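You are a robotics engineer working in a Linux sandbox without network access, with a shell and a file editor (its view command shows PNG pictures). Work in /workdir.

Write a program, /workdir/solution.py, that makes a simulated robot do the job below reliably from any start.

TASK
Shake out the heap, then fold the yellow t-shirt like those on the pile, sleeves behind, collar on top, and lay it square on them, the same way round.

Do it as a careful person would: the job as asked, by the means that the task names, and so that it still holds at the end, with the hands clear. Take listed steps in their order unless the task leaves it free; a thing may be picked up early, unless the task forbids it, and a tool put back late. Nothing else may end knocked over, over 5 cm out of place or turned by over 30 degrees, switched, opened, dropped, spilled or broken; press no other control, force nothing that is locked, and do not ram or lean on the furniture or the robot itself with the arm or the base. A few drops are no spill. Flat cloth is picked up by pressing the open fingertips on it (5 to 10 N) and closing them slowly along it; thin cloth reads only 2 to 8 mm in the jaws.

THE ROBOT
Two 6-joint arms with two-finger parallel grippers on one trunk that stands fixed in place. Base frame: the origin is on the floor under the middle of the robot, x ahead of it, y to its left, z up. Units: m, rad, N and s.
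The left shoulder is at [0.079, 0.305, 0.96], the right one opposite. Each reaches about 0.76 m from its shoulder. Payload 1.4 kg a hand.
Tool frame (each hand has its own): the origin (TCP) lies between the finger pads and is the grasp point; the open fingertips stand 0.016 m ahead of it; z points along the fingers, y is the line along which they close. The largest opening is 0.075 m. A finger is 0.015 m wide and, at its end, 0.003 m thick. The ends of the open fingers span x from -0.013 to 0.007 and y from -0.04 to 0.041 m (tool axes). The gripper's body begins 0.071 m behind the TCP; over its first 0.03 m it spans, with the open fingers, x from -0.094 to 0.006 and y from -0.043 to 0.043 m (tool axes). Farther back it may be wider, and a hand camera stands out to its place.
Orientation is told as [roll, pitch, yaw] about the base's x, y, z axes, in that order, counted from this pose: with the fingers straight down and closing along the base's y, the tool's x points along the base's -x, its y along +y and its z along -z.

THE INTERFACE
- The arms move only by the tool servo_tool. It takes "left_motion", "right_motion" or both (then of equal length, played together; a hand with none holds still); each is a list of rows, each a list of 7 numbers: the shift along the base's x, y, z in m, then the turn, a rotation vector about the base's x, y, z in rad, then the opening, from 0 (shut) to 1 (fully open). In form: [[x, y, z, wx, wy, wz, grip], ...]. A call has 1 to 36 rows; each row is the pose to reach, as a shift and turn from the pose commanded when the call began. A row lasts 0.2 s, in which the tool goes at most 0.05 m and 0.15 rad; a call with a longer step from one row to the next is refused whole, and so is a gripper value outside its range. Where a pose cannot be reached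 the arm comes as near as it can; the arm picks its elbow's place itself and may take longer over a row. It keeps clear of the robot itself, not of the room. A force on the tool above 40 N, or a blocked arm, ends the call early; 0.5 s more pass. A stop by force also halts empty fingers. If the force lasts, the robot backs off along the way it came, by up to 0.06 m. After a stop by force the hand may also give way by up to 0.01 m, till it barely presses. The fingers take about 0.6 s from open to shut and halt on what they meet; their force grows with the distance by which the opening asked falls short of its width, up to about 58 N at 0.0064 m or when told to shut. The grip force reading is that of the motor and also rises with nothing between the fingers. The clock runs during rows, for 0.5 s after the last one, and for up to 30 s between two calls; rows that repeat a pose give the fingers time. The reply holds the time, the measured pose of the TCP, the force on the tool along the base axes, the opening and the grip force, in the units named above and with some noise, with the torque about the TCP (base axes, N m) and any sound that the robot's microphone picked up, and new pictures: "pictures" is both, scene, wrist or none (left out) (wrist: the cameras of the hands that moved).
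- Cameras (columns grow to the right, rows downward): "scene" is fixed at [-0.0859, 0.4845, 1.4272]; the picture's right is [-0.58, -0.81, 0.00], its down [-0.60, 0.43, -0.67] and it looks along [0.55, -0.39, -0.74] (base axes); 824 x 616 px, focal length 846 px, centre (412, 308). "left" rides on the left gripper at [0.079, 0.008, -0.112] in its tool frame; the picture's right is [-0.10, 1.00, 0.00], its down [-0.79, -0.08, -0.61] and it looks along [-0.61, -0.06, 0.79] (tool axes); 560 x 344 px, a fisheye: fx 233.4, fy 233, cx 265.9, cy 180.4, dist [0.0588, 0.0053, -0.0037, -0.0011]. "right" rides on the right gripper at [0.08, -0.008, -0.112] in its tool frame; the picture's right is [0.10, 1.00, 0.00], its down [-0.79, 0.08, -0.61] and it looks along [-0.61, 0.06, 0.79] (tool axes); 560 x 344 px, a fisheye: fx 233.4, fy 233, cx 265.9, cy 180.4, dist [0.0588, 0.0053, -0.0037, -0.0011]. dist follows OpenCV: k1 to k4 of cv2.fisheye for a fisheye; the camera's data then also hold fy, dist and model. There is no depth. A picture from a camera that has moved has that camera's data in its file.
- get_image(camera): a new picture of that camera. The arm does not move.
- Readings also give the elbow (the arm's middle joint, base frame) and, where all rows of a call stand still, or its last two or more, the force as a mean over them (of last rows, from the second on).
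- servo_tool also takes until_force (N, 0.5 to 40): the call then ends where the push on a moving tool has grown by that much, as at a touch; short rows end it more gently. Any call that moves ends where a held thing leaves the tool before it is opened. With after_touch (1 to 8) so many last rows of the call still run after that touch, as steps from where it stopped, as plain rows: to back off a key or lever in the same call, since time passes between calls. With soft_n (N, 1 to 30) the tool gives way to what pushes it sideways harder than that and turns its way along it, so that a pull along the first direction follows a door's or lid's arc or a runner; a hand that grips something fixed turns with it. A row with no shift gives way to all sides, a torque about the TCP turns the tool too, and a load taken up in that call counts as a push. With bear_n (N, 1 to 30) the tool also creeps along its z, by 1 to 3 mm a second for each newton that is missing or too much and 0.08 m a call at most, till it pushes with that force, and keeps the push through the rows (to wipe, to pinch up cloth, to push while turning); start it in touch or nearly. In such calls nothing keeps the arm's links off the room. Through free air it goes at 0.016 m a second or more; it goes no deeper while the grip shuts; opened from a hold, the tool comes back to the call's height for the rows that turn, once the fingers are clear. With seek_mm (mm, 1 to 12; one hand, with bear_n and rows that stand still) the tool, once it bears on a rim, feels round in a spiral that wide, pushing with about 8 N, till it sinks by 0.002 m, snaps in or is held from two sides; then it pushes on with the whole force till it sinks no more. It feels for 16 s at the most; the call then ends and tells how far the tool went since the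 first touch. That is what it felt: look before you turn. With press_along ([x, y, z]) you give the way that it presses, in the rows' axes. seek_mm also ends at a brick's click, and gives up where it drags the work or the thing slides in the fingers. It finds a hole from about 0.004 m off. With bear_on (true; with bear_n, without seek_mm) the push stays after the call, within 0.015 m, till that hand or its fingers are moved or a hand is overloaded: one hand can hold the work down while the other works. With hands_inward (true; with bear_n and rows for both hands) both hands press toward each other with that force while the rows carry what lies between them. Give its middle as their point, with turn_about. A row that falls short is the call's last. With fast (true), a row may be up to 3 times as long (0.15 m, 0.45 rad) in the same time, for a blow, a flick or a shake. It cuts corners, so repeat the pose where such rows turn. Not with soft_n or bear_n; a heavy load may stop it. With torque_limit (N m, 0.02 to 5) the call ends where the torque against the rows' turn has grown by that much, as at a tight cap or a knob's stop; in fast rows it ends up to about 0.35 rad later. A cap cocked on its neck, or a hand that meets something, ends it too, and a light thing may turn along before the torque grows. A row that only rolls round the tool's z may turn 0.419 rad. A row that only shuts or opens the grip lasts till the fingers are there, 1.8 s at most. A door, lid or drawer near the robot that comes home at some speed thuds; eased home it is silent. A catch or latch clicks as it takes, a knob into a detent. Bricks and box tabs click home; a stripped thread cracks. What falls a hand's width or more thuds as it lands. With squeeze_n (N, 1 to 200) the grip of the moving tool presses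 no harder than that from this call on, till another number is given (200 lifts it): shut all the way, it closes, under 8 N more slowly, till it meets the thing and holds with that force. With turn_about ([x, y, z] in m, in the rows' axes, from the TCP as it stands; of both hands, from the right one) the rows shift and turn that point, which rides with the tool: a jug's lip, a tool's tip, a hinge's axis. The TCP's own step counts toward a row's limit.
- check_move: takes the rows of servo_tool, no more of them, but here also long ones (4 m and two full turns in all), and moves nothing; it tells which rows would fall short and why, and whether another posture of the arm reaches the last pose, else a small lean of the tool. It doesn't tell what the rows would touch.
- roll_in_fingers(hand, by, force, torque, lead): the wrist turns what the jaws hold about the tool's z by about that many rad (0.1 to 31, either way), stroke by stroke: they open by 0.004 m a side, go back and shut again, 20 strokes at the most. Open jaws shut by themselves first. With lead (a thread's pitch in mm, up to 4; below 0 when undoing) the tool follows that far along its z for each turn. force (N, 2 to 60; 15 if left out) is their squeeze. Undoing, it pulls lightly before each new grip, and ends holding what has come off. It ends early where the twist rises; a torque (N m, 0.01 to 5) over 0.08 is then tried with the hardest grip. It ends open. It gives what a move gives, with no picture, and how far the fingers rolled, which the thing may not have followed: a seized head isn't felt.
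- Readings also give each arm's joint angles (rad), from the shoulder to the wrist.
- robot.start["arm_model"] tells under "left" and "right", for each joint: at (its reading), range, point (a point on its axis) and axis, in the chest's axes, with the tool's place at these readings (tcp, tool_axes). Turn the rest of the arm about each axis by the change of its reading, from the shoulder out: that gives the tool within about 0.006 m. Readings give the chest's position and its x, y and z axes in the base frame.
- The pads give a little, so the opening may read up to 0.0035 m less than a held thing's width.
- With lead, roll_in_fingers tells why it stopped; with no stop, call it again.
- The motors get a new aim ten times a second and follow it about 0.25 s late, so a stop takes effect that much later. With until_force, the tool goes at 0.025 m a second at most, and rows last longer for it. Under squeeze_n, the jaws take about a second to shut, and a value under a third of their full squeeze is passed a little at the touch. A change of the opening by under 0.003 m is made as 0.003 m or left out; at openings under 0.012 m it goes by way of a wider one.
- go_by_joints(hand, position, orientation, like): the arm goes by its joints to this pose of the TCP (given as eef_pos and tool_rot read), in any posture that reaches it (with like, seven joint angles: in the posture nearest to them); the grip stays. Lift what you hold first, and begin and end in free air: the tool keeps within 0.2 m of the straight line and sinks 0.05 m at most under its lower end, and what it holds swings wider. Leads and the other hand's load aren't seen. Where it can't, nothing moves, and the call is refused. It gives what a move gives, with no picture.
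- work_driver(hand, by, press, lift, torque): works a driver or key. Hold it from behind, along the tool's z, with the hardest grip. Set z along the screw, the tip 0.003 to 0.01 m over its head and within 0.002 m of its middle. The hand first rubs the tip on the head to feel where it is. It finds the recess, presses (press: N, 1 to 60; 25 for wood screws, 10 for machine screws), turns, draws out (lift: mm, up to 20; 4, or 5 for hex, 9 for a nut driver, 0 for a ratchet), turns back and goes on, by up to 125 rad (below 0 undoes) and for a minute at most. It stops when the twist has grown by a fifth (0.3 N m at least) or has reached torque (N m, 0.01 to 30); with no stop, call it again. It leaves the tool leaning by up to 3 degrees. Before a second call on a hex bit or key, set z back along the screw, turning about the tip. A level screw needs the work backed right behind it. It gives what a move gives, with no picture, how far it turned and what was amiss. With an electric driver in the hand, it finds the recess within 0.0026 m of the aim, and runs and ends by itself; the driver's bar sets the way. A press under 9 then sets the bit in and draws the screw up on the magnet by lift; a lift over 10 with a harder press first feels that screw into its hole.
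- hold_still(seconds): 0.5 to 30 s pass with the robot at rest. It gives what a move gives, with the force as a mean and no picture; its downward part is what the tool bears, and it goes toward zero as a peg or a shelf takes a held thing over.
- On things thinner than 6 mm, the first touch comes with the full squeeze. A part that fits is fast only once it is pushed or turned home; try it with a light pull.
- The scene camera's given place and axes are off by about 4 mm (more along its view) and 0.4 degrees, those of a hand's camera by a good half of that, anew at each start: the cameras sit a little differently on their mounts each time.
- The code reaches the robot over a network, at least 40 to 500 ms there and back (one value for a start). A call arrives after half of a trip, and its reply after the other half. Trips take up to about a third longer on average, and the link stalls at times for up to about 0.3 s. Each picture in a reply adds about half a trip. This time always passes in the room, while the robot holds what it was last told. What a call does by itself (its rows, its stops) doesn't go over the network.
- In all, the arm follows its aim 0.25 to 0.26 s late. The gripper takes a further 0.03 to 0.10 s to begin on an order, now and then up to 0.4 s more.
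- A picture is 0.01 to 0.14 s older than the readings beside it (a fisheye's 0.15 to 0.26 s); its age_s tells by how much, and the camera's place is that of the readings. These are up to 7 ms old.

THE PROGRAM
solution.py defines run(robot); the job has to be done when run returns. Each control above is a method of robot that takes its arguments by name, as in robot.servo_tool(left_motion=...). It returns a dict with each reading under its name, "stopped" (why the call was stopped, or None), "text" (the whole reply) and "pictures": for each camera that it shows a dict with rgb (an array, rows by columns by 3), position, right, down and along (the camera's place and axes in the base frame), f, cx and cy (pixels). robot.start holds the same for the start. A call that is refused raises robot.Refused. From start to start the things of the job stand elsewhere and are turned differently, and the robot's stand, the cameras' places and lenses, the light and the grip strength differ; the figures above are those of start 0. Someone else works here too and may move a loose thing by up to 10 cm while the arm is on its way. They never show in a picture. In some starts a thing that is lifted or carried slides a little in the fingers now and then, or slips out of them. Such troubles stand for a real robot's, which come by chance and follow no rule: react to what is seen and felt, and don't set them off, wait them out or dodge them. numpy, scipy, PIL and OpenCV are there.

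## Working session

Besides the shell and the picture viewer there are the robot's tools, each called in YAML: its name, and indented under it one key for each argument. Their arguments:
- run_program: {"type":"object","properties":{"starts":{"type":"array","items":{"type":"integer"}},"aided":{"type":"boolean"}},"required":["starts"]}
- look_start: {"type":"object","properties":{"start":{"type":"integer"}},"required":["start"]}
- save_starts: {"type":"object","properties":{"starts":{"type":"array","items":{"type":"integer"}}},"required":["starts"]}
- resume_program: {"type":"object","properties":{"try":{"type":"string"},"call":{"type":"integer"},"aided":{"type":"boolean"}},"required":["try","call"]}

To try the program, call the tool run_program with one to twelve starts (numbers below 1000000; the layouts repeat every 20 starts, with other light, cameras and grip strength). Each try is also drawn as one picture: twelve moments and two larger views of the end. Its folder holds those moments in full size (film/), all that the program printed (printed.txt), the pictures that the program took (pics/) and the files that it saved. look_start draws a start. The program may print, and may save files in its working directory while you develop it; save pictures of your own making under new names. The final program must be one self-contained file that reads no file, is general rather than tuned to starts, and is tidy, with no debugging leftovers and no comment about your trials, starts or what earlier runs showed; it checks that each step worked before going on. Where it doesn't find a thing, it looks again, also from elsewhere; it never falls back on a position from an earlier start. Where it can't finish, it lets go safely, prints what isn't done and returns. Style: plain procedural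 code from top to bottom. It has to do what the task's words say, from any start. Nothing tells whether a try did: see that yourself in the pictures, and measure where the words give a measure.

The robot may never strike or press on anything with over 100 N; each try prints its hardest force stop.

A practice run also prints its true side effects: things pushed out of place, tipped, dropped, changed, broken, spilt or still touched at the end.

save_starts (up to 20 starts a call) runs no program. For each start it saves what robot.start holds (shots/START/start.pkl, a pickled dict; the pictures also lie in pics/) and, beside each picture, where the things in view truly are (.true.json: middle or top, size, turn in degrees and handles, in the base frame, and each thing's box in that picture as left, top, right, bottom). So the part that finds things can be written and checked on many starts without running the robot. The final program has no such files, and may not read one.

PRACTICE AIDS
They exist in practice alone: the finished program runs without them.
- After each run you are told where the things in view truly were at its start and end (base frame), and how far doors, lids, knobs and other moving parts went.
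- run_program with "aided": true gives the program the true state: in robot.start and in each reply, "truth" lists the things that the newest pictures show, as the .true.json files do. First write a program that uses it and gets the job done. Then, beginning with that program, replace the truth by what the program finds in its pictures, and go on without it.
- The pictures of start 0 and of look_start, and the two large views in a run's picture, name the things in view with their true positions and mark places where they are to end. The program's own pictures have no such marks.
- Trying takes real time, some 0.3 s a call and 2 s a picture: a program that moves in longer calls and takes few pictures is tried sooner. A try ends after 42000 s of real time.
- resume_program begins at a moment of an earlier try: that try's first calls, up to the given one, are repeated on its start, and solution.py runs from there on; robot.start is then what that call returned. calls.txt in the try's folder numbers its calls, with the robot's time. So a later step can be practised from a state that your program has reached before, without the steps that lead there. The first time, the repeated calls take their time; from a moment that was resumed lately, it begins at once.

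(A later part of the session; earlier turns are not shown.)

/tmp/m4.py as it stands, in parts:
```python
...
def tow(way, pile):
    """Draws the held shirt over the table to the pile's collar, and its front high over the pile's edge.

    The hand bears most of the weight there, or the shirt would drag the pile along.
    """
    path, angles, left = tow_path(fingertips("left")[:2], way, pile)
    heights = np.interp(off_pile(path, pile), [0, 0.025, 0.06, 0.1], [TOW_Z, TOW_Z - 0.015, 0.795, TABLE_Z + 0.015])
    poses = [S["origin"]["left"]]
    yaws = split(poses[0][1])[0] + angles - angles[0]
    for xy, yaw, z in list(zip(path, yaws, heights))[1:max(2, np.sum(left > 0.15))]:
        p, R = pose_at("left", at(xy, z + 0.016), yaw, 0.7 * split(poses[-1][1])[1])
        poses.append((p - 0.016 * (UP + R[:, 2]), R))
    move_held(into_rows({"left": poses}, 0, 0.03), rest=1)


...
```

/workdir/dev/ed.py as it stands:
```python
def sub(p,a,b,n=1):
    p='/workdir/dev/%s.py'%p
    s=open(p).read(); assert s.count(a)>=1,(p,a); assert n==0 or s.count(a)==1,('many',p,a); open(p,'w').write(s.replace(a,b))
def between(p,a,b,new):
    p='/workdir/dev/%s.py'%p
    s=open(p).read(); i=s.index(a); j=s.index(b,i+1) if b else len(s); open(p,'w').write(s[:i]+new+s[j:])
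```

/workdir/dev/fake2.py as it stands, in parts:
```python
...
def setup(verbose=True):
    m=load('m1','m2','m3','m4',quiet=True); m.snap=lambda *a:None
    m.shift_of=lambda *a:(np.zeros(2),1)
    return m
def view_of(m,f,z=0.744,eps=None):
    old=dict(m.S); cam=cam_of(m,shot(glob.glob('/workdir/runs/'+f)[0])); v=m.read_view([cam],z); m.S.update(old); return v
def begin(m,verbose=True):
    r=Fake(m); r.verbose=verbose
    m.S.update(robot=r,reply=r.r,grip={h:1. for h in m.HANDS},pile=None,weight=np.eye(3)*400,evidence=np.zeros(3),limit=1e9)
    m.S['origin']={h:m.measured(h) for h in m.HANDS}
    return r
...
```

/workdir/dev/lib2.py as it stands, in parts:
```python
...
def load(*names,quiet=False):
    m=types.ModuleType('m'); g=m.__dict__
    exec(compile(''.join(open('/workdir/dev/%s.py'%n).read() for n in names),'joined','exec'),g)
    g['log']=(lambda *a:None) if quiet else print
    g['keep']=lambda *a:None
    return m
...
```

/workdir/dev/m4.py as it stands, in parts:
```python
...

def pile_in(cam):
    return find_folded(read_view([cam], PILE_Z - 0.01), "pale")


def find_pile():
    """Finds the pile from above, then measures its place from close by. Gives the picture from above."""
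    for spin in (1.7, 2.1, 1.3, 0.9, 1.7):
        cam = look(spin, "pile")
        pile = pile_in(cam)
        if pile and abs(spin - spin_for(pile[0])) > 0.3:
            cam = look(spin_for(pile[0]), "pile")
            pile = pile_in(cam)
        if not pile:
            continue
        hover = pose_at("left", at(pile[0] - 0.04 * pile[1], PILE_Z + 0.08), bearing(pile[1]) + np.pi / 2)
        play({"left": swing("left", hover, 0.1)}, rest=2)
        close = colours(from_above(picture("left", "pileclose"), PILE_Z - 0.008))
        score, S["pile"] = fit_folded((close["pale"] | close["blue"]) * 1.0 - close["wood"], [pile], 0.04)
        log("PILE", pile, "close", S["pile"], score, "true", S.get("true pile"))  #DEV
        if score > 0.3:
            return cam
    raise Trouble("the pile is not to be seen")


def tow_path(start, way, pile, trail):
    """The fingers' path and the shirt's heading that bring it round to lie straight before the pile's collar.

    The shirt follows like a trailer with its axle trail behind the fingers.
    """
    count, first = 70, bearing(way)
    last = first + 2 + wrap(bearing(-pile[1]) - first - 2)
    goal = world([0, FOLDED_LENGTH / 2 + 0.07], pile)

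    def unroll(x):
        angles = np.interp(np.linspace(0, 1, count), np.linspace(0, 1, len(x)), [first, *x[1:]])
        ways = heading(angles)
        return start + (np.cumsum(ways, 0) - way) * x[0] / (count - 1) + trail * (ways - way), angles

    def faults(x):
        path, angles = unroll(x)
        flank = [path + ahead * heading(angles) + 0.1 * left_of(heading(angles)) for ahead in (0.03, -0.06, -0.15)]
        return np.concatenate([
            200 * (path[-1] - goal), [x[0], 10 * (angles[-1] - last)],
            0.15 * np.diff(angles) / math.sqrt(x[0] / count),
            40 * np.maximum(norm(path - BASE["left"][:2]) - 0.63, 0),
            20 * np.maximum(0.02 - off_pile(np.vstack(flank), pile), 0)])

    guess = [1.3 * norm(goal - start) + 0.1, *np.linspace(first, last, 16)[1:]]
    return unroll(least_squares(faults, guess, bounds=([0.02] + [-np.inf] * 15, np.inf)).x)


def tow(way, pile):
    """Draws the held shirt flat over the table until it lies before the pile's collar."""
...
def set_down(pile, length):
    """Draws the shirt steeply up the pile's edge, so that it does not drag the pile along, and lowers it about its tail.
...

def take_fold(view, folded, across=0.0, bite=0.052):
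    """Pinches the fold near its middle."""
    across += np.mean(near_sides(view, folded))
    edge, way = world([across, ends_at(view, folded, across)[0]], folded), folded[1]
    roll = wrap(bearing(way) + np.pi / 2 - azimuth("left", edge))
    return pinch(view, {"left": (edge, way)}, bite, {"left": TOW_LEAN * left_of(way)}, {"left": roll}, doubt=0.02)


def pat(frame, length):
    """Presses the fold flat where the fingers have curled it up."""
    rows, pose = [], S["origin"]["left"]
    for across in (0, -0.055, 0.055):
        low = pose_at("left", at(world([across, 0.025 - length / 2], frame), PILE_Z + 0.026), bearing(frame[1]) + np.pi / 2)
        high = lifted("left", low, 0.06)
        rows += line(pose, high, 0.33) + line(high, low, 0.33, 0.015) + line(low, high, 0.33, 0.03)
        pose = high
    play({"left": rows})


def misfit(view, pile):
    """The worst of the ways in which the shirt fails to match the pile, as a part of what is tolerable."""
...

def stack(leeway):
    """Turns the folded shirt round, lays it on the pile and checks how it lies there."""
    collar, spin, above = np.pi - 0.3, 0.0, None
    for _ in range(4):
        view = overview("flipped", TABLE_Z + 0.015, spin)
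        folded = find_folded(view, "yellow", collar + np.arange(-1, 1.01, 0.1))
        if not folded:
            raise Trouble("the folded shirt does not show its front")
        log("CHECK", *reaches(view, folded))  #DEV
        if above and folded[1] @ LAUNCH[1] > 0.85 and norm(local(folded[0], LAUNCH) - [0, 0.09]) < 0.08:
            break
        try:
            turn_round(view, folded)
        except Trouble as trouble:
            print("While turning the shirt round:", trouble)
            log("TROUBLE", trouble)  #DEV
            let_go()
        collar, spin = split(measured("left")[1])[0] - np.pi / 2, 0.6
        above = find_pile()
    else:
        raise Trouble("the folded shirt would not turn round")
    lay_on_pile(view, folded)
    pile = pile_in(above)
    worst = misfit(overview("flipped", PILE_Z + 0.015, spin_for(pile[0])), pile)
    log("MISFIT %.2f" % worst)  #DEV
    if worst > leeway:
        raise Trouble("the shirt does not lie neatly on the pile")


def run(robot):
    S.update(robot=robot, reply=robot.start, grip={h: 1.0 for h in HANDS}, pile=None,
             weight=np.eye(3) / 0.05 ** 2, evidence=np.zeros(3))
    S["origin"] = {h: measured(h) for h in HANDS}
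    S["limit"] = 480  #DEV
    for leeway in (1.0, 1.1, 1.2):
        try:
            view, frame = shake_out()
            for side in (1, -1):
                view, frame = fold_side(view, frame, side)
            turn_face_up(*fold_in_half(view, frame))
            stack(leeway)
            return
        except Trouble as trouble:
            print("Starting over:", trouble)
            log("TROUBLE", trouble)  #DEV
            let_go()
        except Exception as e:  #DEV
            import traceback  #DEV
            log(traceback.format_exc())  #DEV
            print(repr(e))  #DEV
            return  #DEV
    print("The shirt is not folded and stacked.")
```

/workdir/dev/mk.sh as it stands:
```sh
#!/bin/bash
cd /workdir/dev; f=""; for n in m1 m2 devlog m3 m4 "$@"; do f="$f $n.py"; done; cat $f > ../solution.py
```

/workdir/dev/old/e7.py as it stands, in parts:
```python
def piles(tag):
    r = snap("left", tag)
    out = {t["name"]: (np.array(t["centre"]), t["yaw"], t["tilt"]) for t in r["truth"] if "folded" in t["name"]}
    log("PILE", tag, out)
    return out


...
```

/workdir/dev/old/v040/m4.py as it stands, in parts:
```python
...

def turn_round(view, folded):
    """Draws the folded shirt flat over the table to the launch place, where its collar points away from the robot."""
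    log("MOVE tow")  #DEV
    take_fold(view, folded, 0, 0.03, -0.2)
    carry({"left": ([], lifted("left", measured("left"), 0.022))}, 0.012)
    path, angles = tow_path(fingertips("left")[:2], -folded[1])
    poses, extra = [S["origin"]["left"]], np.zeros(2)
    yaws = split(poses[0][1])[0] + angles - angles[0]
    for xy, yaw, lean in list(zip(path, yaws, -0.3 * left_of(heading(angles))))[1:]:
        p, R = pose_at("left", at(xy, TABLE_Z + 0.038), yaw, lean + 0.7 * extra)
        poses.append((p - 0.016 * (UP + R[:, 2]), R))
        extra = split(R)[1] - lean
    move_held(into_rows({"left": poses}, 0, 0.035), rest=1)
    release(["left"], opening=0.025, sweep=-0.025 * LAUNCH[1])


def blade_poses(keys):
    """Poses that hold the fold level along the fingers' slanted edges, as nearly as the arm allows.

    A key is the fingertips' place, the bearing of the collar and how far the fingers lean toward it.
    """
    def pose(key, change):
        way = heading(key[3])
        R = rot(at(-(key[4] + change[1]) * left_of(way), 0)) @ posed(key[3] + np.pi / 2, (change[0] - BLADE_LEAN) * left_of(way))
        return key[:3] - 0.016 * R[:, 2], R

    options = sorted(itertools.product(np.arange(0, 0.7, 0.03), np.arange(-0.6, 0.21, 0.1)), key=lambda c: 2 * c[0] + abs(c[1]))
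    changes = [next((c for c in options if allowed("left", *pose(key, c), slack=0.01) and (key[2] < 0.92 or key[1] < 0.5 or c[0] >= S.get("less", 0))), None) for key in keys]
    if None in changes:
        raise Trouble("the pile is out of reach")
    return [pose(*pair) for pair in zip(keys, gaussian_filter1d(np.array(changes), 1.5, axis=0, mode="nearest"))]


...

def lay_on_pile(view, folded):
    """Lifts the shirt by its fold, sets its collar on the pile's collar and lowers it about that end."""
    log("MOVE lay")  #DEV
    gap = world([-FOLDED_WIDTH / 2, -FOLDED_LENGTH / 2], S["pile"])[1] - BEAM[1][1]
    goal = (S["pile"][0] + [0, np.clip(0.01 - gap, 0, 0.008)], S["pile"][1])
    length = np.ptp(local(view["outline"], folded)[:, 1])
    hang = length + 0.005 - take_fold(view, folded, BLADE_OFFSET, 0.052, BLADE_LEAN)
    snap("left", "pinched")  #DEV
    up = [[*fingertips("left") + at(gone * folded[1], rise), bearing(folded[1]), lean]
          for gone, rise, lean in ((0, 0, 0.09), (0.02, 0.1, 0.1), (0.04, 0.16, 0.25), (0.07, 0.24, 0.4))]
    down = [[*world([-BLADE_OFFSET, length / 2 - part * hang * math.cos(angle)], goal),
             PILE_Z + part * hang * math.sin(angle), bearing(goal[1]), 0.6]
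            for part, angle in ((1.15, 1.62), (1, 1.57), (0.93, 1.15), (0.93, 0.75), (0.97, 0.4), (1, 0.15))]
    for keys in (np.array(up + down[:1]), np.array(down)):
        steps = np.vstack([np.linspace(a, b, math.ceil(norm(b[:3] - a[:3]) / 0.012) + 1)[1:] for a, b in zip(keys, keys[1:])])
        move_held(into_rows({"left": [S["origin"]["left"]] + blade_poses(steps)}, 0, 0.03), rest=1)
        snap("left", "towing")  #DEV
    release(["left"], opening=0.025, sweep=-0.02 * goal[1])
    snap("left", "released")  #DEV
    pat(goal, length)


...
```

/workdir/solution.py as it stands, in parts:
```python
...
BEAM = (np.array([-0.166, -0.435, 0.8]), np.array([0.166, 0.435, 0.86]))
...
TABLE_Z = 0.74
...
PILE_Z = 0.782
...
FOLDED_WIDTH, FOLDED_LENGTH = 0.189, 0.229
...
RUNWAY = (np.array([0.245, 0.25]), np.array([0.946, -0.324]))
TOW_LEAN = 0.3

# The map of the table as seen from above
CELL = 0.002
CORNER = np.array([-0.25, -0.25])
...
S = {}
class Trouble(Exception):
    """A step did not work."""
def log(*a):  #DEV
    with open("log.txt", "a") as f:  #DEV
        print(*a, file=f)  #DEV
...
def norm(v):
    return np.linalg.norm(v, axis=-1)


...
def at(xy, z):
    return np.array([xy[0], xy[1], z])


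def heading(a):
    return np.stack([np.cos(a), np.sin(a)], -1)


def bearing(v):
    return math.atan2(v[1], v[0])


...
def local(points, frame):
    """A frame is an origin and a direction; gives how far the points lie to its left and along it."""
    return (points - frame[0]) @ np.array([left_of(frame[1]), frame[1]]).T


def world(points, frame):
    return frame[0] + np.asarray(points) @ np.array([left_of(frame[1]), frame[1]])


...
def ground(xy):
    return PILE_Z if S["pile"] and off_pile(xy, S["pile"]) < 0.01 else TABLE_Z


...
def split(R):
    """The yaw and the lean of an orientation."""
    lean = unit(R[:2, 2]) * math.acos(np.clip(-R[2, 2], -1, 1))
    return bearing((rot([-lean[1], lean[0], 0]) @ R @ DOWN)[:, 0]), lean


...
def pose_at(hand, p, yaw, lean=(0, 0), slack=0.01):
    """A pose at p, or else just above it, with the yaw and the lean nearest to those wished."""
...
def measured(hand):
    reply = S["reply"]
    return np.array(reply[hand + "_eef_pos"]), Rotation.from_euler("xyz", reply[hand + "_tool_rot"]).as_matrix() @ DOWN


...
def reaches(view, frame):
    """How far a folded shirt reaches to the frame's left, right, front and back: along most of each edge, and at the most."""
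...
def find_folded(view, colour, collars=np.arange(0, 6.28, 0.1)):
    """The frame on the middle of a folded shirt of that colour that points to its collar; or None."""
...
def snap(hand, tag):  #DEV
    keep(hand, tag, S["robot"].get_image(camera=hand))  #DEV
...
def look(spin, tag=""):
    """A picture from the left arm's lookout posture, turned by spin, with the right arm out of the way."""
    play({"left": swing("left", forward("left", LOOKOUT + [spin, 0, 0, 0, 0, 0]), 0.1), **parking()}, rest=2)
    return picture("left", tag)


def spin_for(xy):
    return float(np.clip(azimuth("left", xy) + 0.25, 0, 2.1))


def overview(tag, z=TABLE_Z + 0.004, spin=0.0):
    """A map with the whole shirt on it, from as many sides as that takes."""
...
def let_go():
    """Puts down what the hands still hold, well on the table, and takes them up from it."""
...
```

```bash
cd /workdir/dev; python3 - <<'E'
from ed import *
b=open('old/v040/m4.py').read()
def piece(a,z): i=b.index(a); return b[i:b.index(z,i+1)]
sub('m1','TOW_LEAN = 0.3\n','''TOW_LEAN = 0.3
LAUNCH = (np.array([0.35, 0.46]), np.array([1.0, 0.0]))
BLADE_LEAN, BLADE_OFFSET = 0.56, 0.028
''')
sub('m1','return PILE_Z if S["pile"]','return PILE_Z + 0.012 if S["pile"]')
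launch=piece('def tow_path(','def take_fold').replace('def tow_path','def launch_path')
take=piece('def take_fold','def turn_round')
turn=piece('def turn_round','def blade_poses').replace('tow_path(','launch_path(')
blade=piece('def blade_poses','def pile_in').replace(' and (key[2] < 0.92 or key[1] < 0.5 or c[0] >= S.get("less", 0))','')
lay=piece('def lay_on_pile','def pat(')
lay=lay.replace('''    gap = world([-FOLDED_WIDTH / 2, -FOLDED_LENGTH / 2], S["pile"])[1] - BEAM[1][1]
    goal = (S["pile"][0] + [0, np.clip(0.01 - gap, 0, 0.008)], S["pile"][1])
''','''    goal = goal_on_pile()
''').replace('(0.04, 0.16, 0.25), (0.07, 0.24, 0.4))','(0.04, 0.16, 0.2), (0.07, 0.24, 0.3))').replace('bearing(goal[1]), 0.6]','bearing(goal[1]), 0.4]')
lay=lay.replace('for keys in (np.array(up + down[:1]), np.array(down)):','for keys in map(np.array, (up, up[-1:] + down[:1], down)):').replace('0, 0.03), rest=1)','0, 0.026), rest=1)')
between('m4','def take_fold','def pat(','''def goal_on_pile():
    """The pile's frame, moved a little if the shirt's corner would come to lie against the beam."""
    gap = world([-FOLDED_WIDTH / 2, -FOLDED_LENGTH / 2], S["pile"])[1] - BEAM[1][1]
    return S["pile"][0] + [0, np.clip(0.01 - gap, 0, 0.008)], S["pile"][1]


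def tow_on_pile(view, folded):
    log("MOVE towon")  #DEV
    goal, length = goal_on_pile(), np.ptp(local(view["outline"], folded)[:, 1])
    bite = take_fold(view, folded, 0, 0.052, -TOW_LEAN)
    snap("left", "pinched")  #DEV
    tow(-folded[1], goal)
    snap("left", "towing")  #DEV
    set_down(goal, (FOLDED_LENGTH + length) / 2 + 0.011 - bite)
    snap("left", "released")  #DEV
    pat(goal, length)


'''+launch+take+turn+blade+lay)
between('m4','def stack(leeway)','def run(','''def stack(leeway):
    """Turns the folded shirt round, lays it on the pile and checks how it lies there."""
    collar, spin = np.pi - 0.3, 0.0
    above = find_pile()
    for _ in range(4):
        view = overview("flipped", TABLE_Z + 0.015, spin)
        folded = find_folded(view, "yellow", collar + np.arange(-1, 1.01, 0.1))
        if not folded:
            raise Trouble("the folded shirt does not show its front")
        log("CHECK", *reaches(view, folded))  #DEV
        if bearing(S["pile"][1]) < 0.79:
            tow_on_pile(view, folded)
            break
        if folded[1] @ LAUNCH[1] > 0.85 and norm(local(folded[0], LAUNCH) - [0, 0.09]) < 0.08:
            lay_on_pile(view, folded)
            break
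        try:
            turn_round(view, folded)
        except Trouble as trouble:
            print("While turning the shirt round:", trouble)
            log("TROUBLE", trouble)  #DEV
            let_go()
        collar, spin = split(measured("left")[1])[0] - np.pi / 2, 0.6
    else:
        raise Trouble("the folded shirt would not turn round")
    pile = pile_in(above)
    worst = misfit(overview("flipped", PILE_Z + 0.015, spin_for(pile[0])), pile)
    log("MISFIT %.2f" % worst)  #DEV
    if worst > leeway and S["reply"]["t"] < 340:
        raise Trouble("the shirt does not lie neatly on the pile")


''')
sub('m4','''        hover = pose_at("left", at(pile[0] - 0.04 * pile[1], PILE_Z + 0.08), bearing(pile[1]) + np.pi / 2)
''','''        hover = pose_at("left", at(pile[0] - 0.04 * pile[1], PILE_Z + 0.08), bearing(pile[1]) + np.pi / 2)
        if bearing(pile[1]) > 0.79:
            hover = blade_poses([np.array([*world([0.05, 0], pile), PILE_Z + 0.06, bearing(pile[1]), 0.2])])[0]
''')
sub('m4','S["limit"] = 480','S["limit"] = 410')
E
./mk.sh; python3 -m pyflakes ../solution.py 2>/dev/null | head; cat > /tmp/t25.py <<'E'
import sys,time; sys.path.insert(0,'/workdir/dev')
from fake2 import *
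m=setup(); r=begin(m,False)
v3=view_of(m,'039_start40/shot_001*flipped.pkl',0.755); f3=m.find_folded(v3,'yellow'); f3b=(np.array([0.40,0.19]),m.heading(np.pi-0.33))
v3['outline']=m.world(m.local(v3['outline'],f3),f3b)
v4=view_of(m,'039_start40/shot_003*flipped.pkl',0.755); f4=m.find_folded(v4,'yellow')
P=pickle.load(open('/tmp/piles.pkl','rb'))
for k,t in P.items():
  for off in ((0,0),(-0.045,-0.012)):
    pile=(np.array(t['centre'][:2])+off,m.heading(np.radians(t['yaw']+90))); m.S['pile']=pile; m.look(0); print('==',k,int(t['yaw']+90),off,end=' '); t0=r.r['t']
    try:
        if m.bearing(pile[1])<0.79: m.tow_on_pile(v3,f3b)
        else: m.turn_round(v3,f3b); m.look(0.6); m.lay_on_pile(v4,f4)
    except m.Trouble as e: print('TROUBLE',e,end=' ')
    print('t %.0f'%(r.r['t']-t0)); m.look(m.spin_for(pile[0]))
E
python3 /tmp/t25.py 2>&1 | cut -c1-200 | paste - - ; cat t_dry.py; cat > /tmp/names.py <<'E'
import ast,builtins,sys
t=ast.parse(open('/workdir/solution.py').read())
top={n.name for n in t.body if isinstance(n,(ast.FunctionDef,ast.ClassDef))}
stores={n.id for n in ast.walk(t) if isinstance(n,ast.Name) and isinstance(n.ctx,ast.Store)}|{a.arg for n in ast.walk(t) if isinstance(n,ast.arguments) for a in n.args+n.kwonlyargs+[x for x in (n.vararg,n.kwarg) if x]}|{n.name for n in ast.walk(t) if isinstance(n,(ast.FunctionDef,ast.ExceptHandler)) and n.name}|{(a.asname or a.name) for n in ast.walk(t) if isinstance(n,(ast.Import,ast.ImportFrom)) for a in n.names}
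loads={n.id for n in ast.walk(t) if isinstance(n,ast.Name) and isinstance(n.ctx,ast.Load)}
print('undefined',loads-stores-top-set(dir(builtins))); print('unused',(top|stores)-loads)
E
python3 /tmp/names.py
```

```text
== 0 47 (0, 0) t 50	== 0 47 (-0.045, -0.012) t 50
== 1 30 (0, 0) t 33	== 1 30 (-0.045, -0.012) t 33
== 2 43 (0, 0) t 33	== 2 43 (-0.045, -0.012) t 36
== 3 42 (0, 0) t 33	== 3 42 (-0.045, -0.012) t 33
== 4 68 (0, 0) t 50	== 4 68 (-0.045, -0.012) t 50
== 5 33 (0, 0) t 33	== 5 33 (-0.045, -0.012) t 33
== 6 64 (0, 0) t 51	== 6 64 (-0.045, -0.012) t 51
== 7 32 (0, 0) t 33	== 7 32 (-0.045, -0.012) t 33
== 8 18 (0, 0) t 32	== 8 18 (-0.045, -0.012) t 32
== 10 50 (0, 0) t 50	== 10 50 (-0.045, -0.012) t 52
== 11 46 (0, 0) t 50	== 11 46 (-0.045, -0.012) t 50
== 12 39 (0, 0) t 33	== 12 39 (-0.045, -0.012) t 33
== 13 37 (0, 0) t 34	== 13 37 (-0.045, -0.012) t 33
== 14 68 (0, 0) t 51	== 14 68 (-0.045, -0.012) t 51
== 15 63 (0, 0) t 51	== 15 63 (-0.045, -0.012) t 51
== 16 50 (0, 0) t 50	== 16 50 (-0.045, -0.012) t 50
== 17 67 (0, 0) t 50	== 17 67 (-0.045, -0.012) t 52
== 18 58 (0, 0) t 50	== 18 58 (-0.045, -0.012) t 50
== 19 15 (0, 0) t 31	== 19 15 (-0.045, -0.012) t 31
import sys; sys.path.insert(0,'/workdir/dev')
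from fake2 import *
import time
m=setup(); r=begin(m)
def stage(s): print('==',s,'%.1f'%(time.time()-t0)); m.look(0)
t0=time.time(); r.verbose='-v' in sys.argv
stage('tip'); v=view_of(m,'007_start0/shot_*heap.pkl'); held=m.lay_by_tip(v,m.find_tips(v),[],[])
stage('ends'); g=m.share_out((np.array([0.42,0.55]),np.array([0,-1.])),(np.array([0.42,0.05]),np.array([0,1.]))); held=m.lay_by_pair(v,g,(0.55,0.187))
stage('peak'); v=view_of(m,'007_start10/shot_*first.pkl'); tips=m.find_tips(v); g=m.share_out(m.nearest(tips,[0.3,0.2]),m.nearest(tips,[0.63,0.5])); held=m.lay_by_pair(v,g,(0.6,0.21))
stage('hem'); v=view_of(m,'007_start10/shot_*second.pkl'); fr,w=m.find_hem(v,m.find_tips(v),[]); c=[(m.world([u,m.ends_at(v,fr,u)[0]],fr),fr[1]) for u in (w/2-0.02,0.02-w/2)]
g=m.share_out(*c); m.lay_by_hem(v,g)
stage('change'); held=m.change_hands(v,g)
stage('hem2'); a=m.left_of(m.unit(held[1]-held[0])); g=m.share_out((held[0]-0.02*a,a),(held[1]-0.02*a,a)); print(g); m.lay_by_hem(v,g)
stage('sleeve'); v=view_of(m,'009_start10/shot_*laid.pkl'); fr=m.square_up(v,m.find_hem(v,m.find_tips(v),[np.array([0.25,0.3])])[0],(1,-1)); m.log=print; print(m.lies_flat(v,fr,1)); m.log=lambda *a:None
fr=(np.array([0.25,0.32]),m.heading(1.29-np.pi/2))
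for s in (1,-1):
    stage('corner'); m.fold_in(v,fr,s,np.array([s*0.155,0.028]),0.043,0.087); stage('sleeve'); m.fold_in(v,fr,s,np.array([s*0.235,0.33]),0.34,0.0785)
stage('half'); nc=m.near_corners; m.near_corners=lambda v,fr:{h:(m.world([u,0],fr),fr[1]) for h,u in zip(m.HANDS,(0.075,-0.075))}
v2=view_of(m,'021_start21/shot_*half.pkl',0.755); m.overview=lambda *a:v2
m.fold_in_half(v,fr); stage('flip'); m.turn_face_up(v2,(m.world([0,0.16],fr),fr[1]))
v3=view_of(m,'014_start10/shot_*flipped.pkl',0.755); m.overview=lambda *a:v3
P=pickle.load(open('/tmp/piles.pkl','rb')); m.side_error=lambda *a:0.01
ims=[]
for k,t in P.items():
  for off in ((0,0),(0.012,-0.025)):
    pile=(np.array(t['centre'][:2])+off,m.heading(np.radians(t['yaw']+90))); m.S['pile']=pile; m.look(0)
    rel=m.release; m.release=lambda *a,**kw:(print('== stack',k,pile[0].round(3),m.fingertips('left').round(3),m.local(m.fingertips('left')[:2],pile).round(3),m.split(m.measured('left')[1])[1].round(2),'yaw err %.2f'%m.wrap(m.split(m.measured('left')[1])[0]-m.bearing(pile[1])-np.pi/2),kw['sweep']),rel(*a,**kw))
    m.pinch(v3,{'left':(np.array([0.555,0.25]),np.array([-1.,0]))},0.035,rolls={'left':-1.5}); path,ang,left=m.tow_path(m.fingertips('left')[:2],np.array([1.,0]),pile)
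    m.tow(np.array([1.,0]),pile); m.set_down(pile,np.array([0.19,0.225]),0.052); m.release=rel
    if off==(0,0):
        im=np.full((*m.GRID.shape[:2],3),255,np.uint8)
        for pts,col in ((path,(0,0,255)),(path-0.2*m.heading(ang),(0,160,0)),(path-0.1*m.heading(ang)+0.095*m.left_of(m.heading(ang)),(200,0,0)),(m.world(np.array([[1,1],[1,-1],[-1,-1],[-1,1],[1,1]])*[0.0945,0.1145],pile),(0,0,0)),(m.world([[0,-0.1],[0,0.3]],pile),(0,0,0))):
            cv2.polylines(im,[np.int32([px(q) for q in pts])],False,col,2)
        ims.append(crop(im,-0.2,0.8,0.1,1.0,0.55))
cv2.imwrite('/workdir/view/a.png',mont(ims,6,None,[str(k) for k in P]))
print(time.time()-t0)
undefined set()
unused {'run', '_'}
```

```bash
cd /workdir && dev/mk.sh && wc -l solution.py && python3 -m py_compile solution.py && python3 /tmp/names.py; ls runs | tail -5
```

```text
1386 solution.py
undefined set()
unused {'run', '_'}
037_start40
038_start40
039_start40
040_start40
041_start40
```

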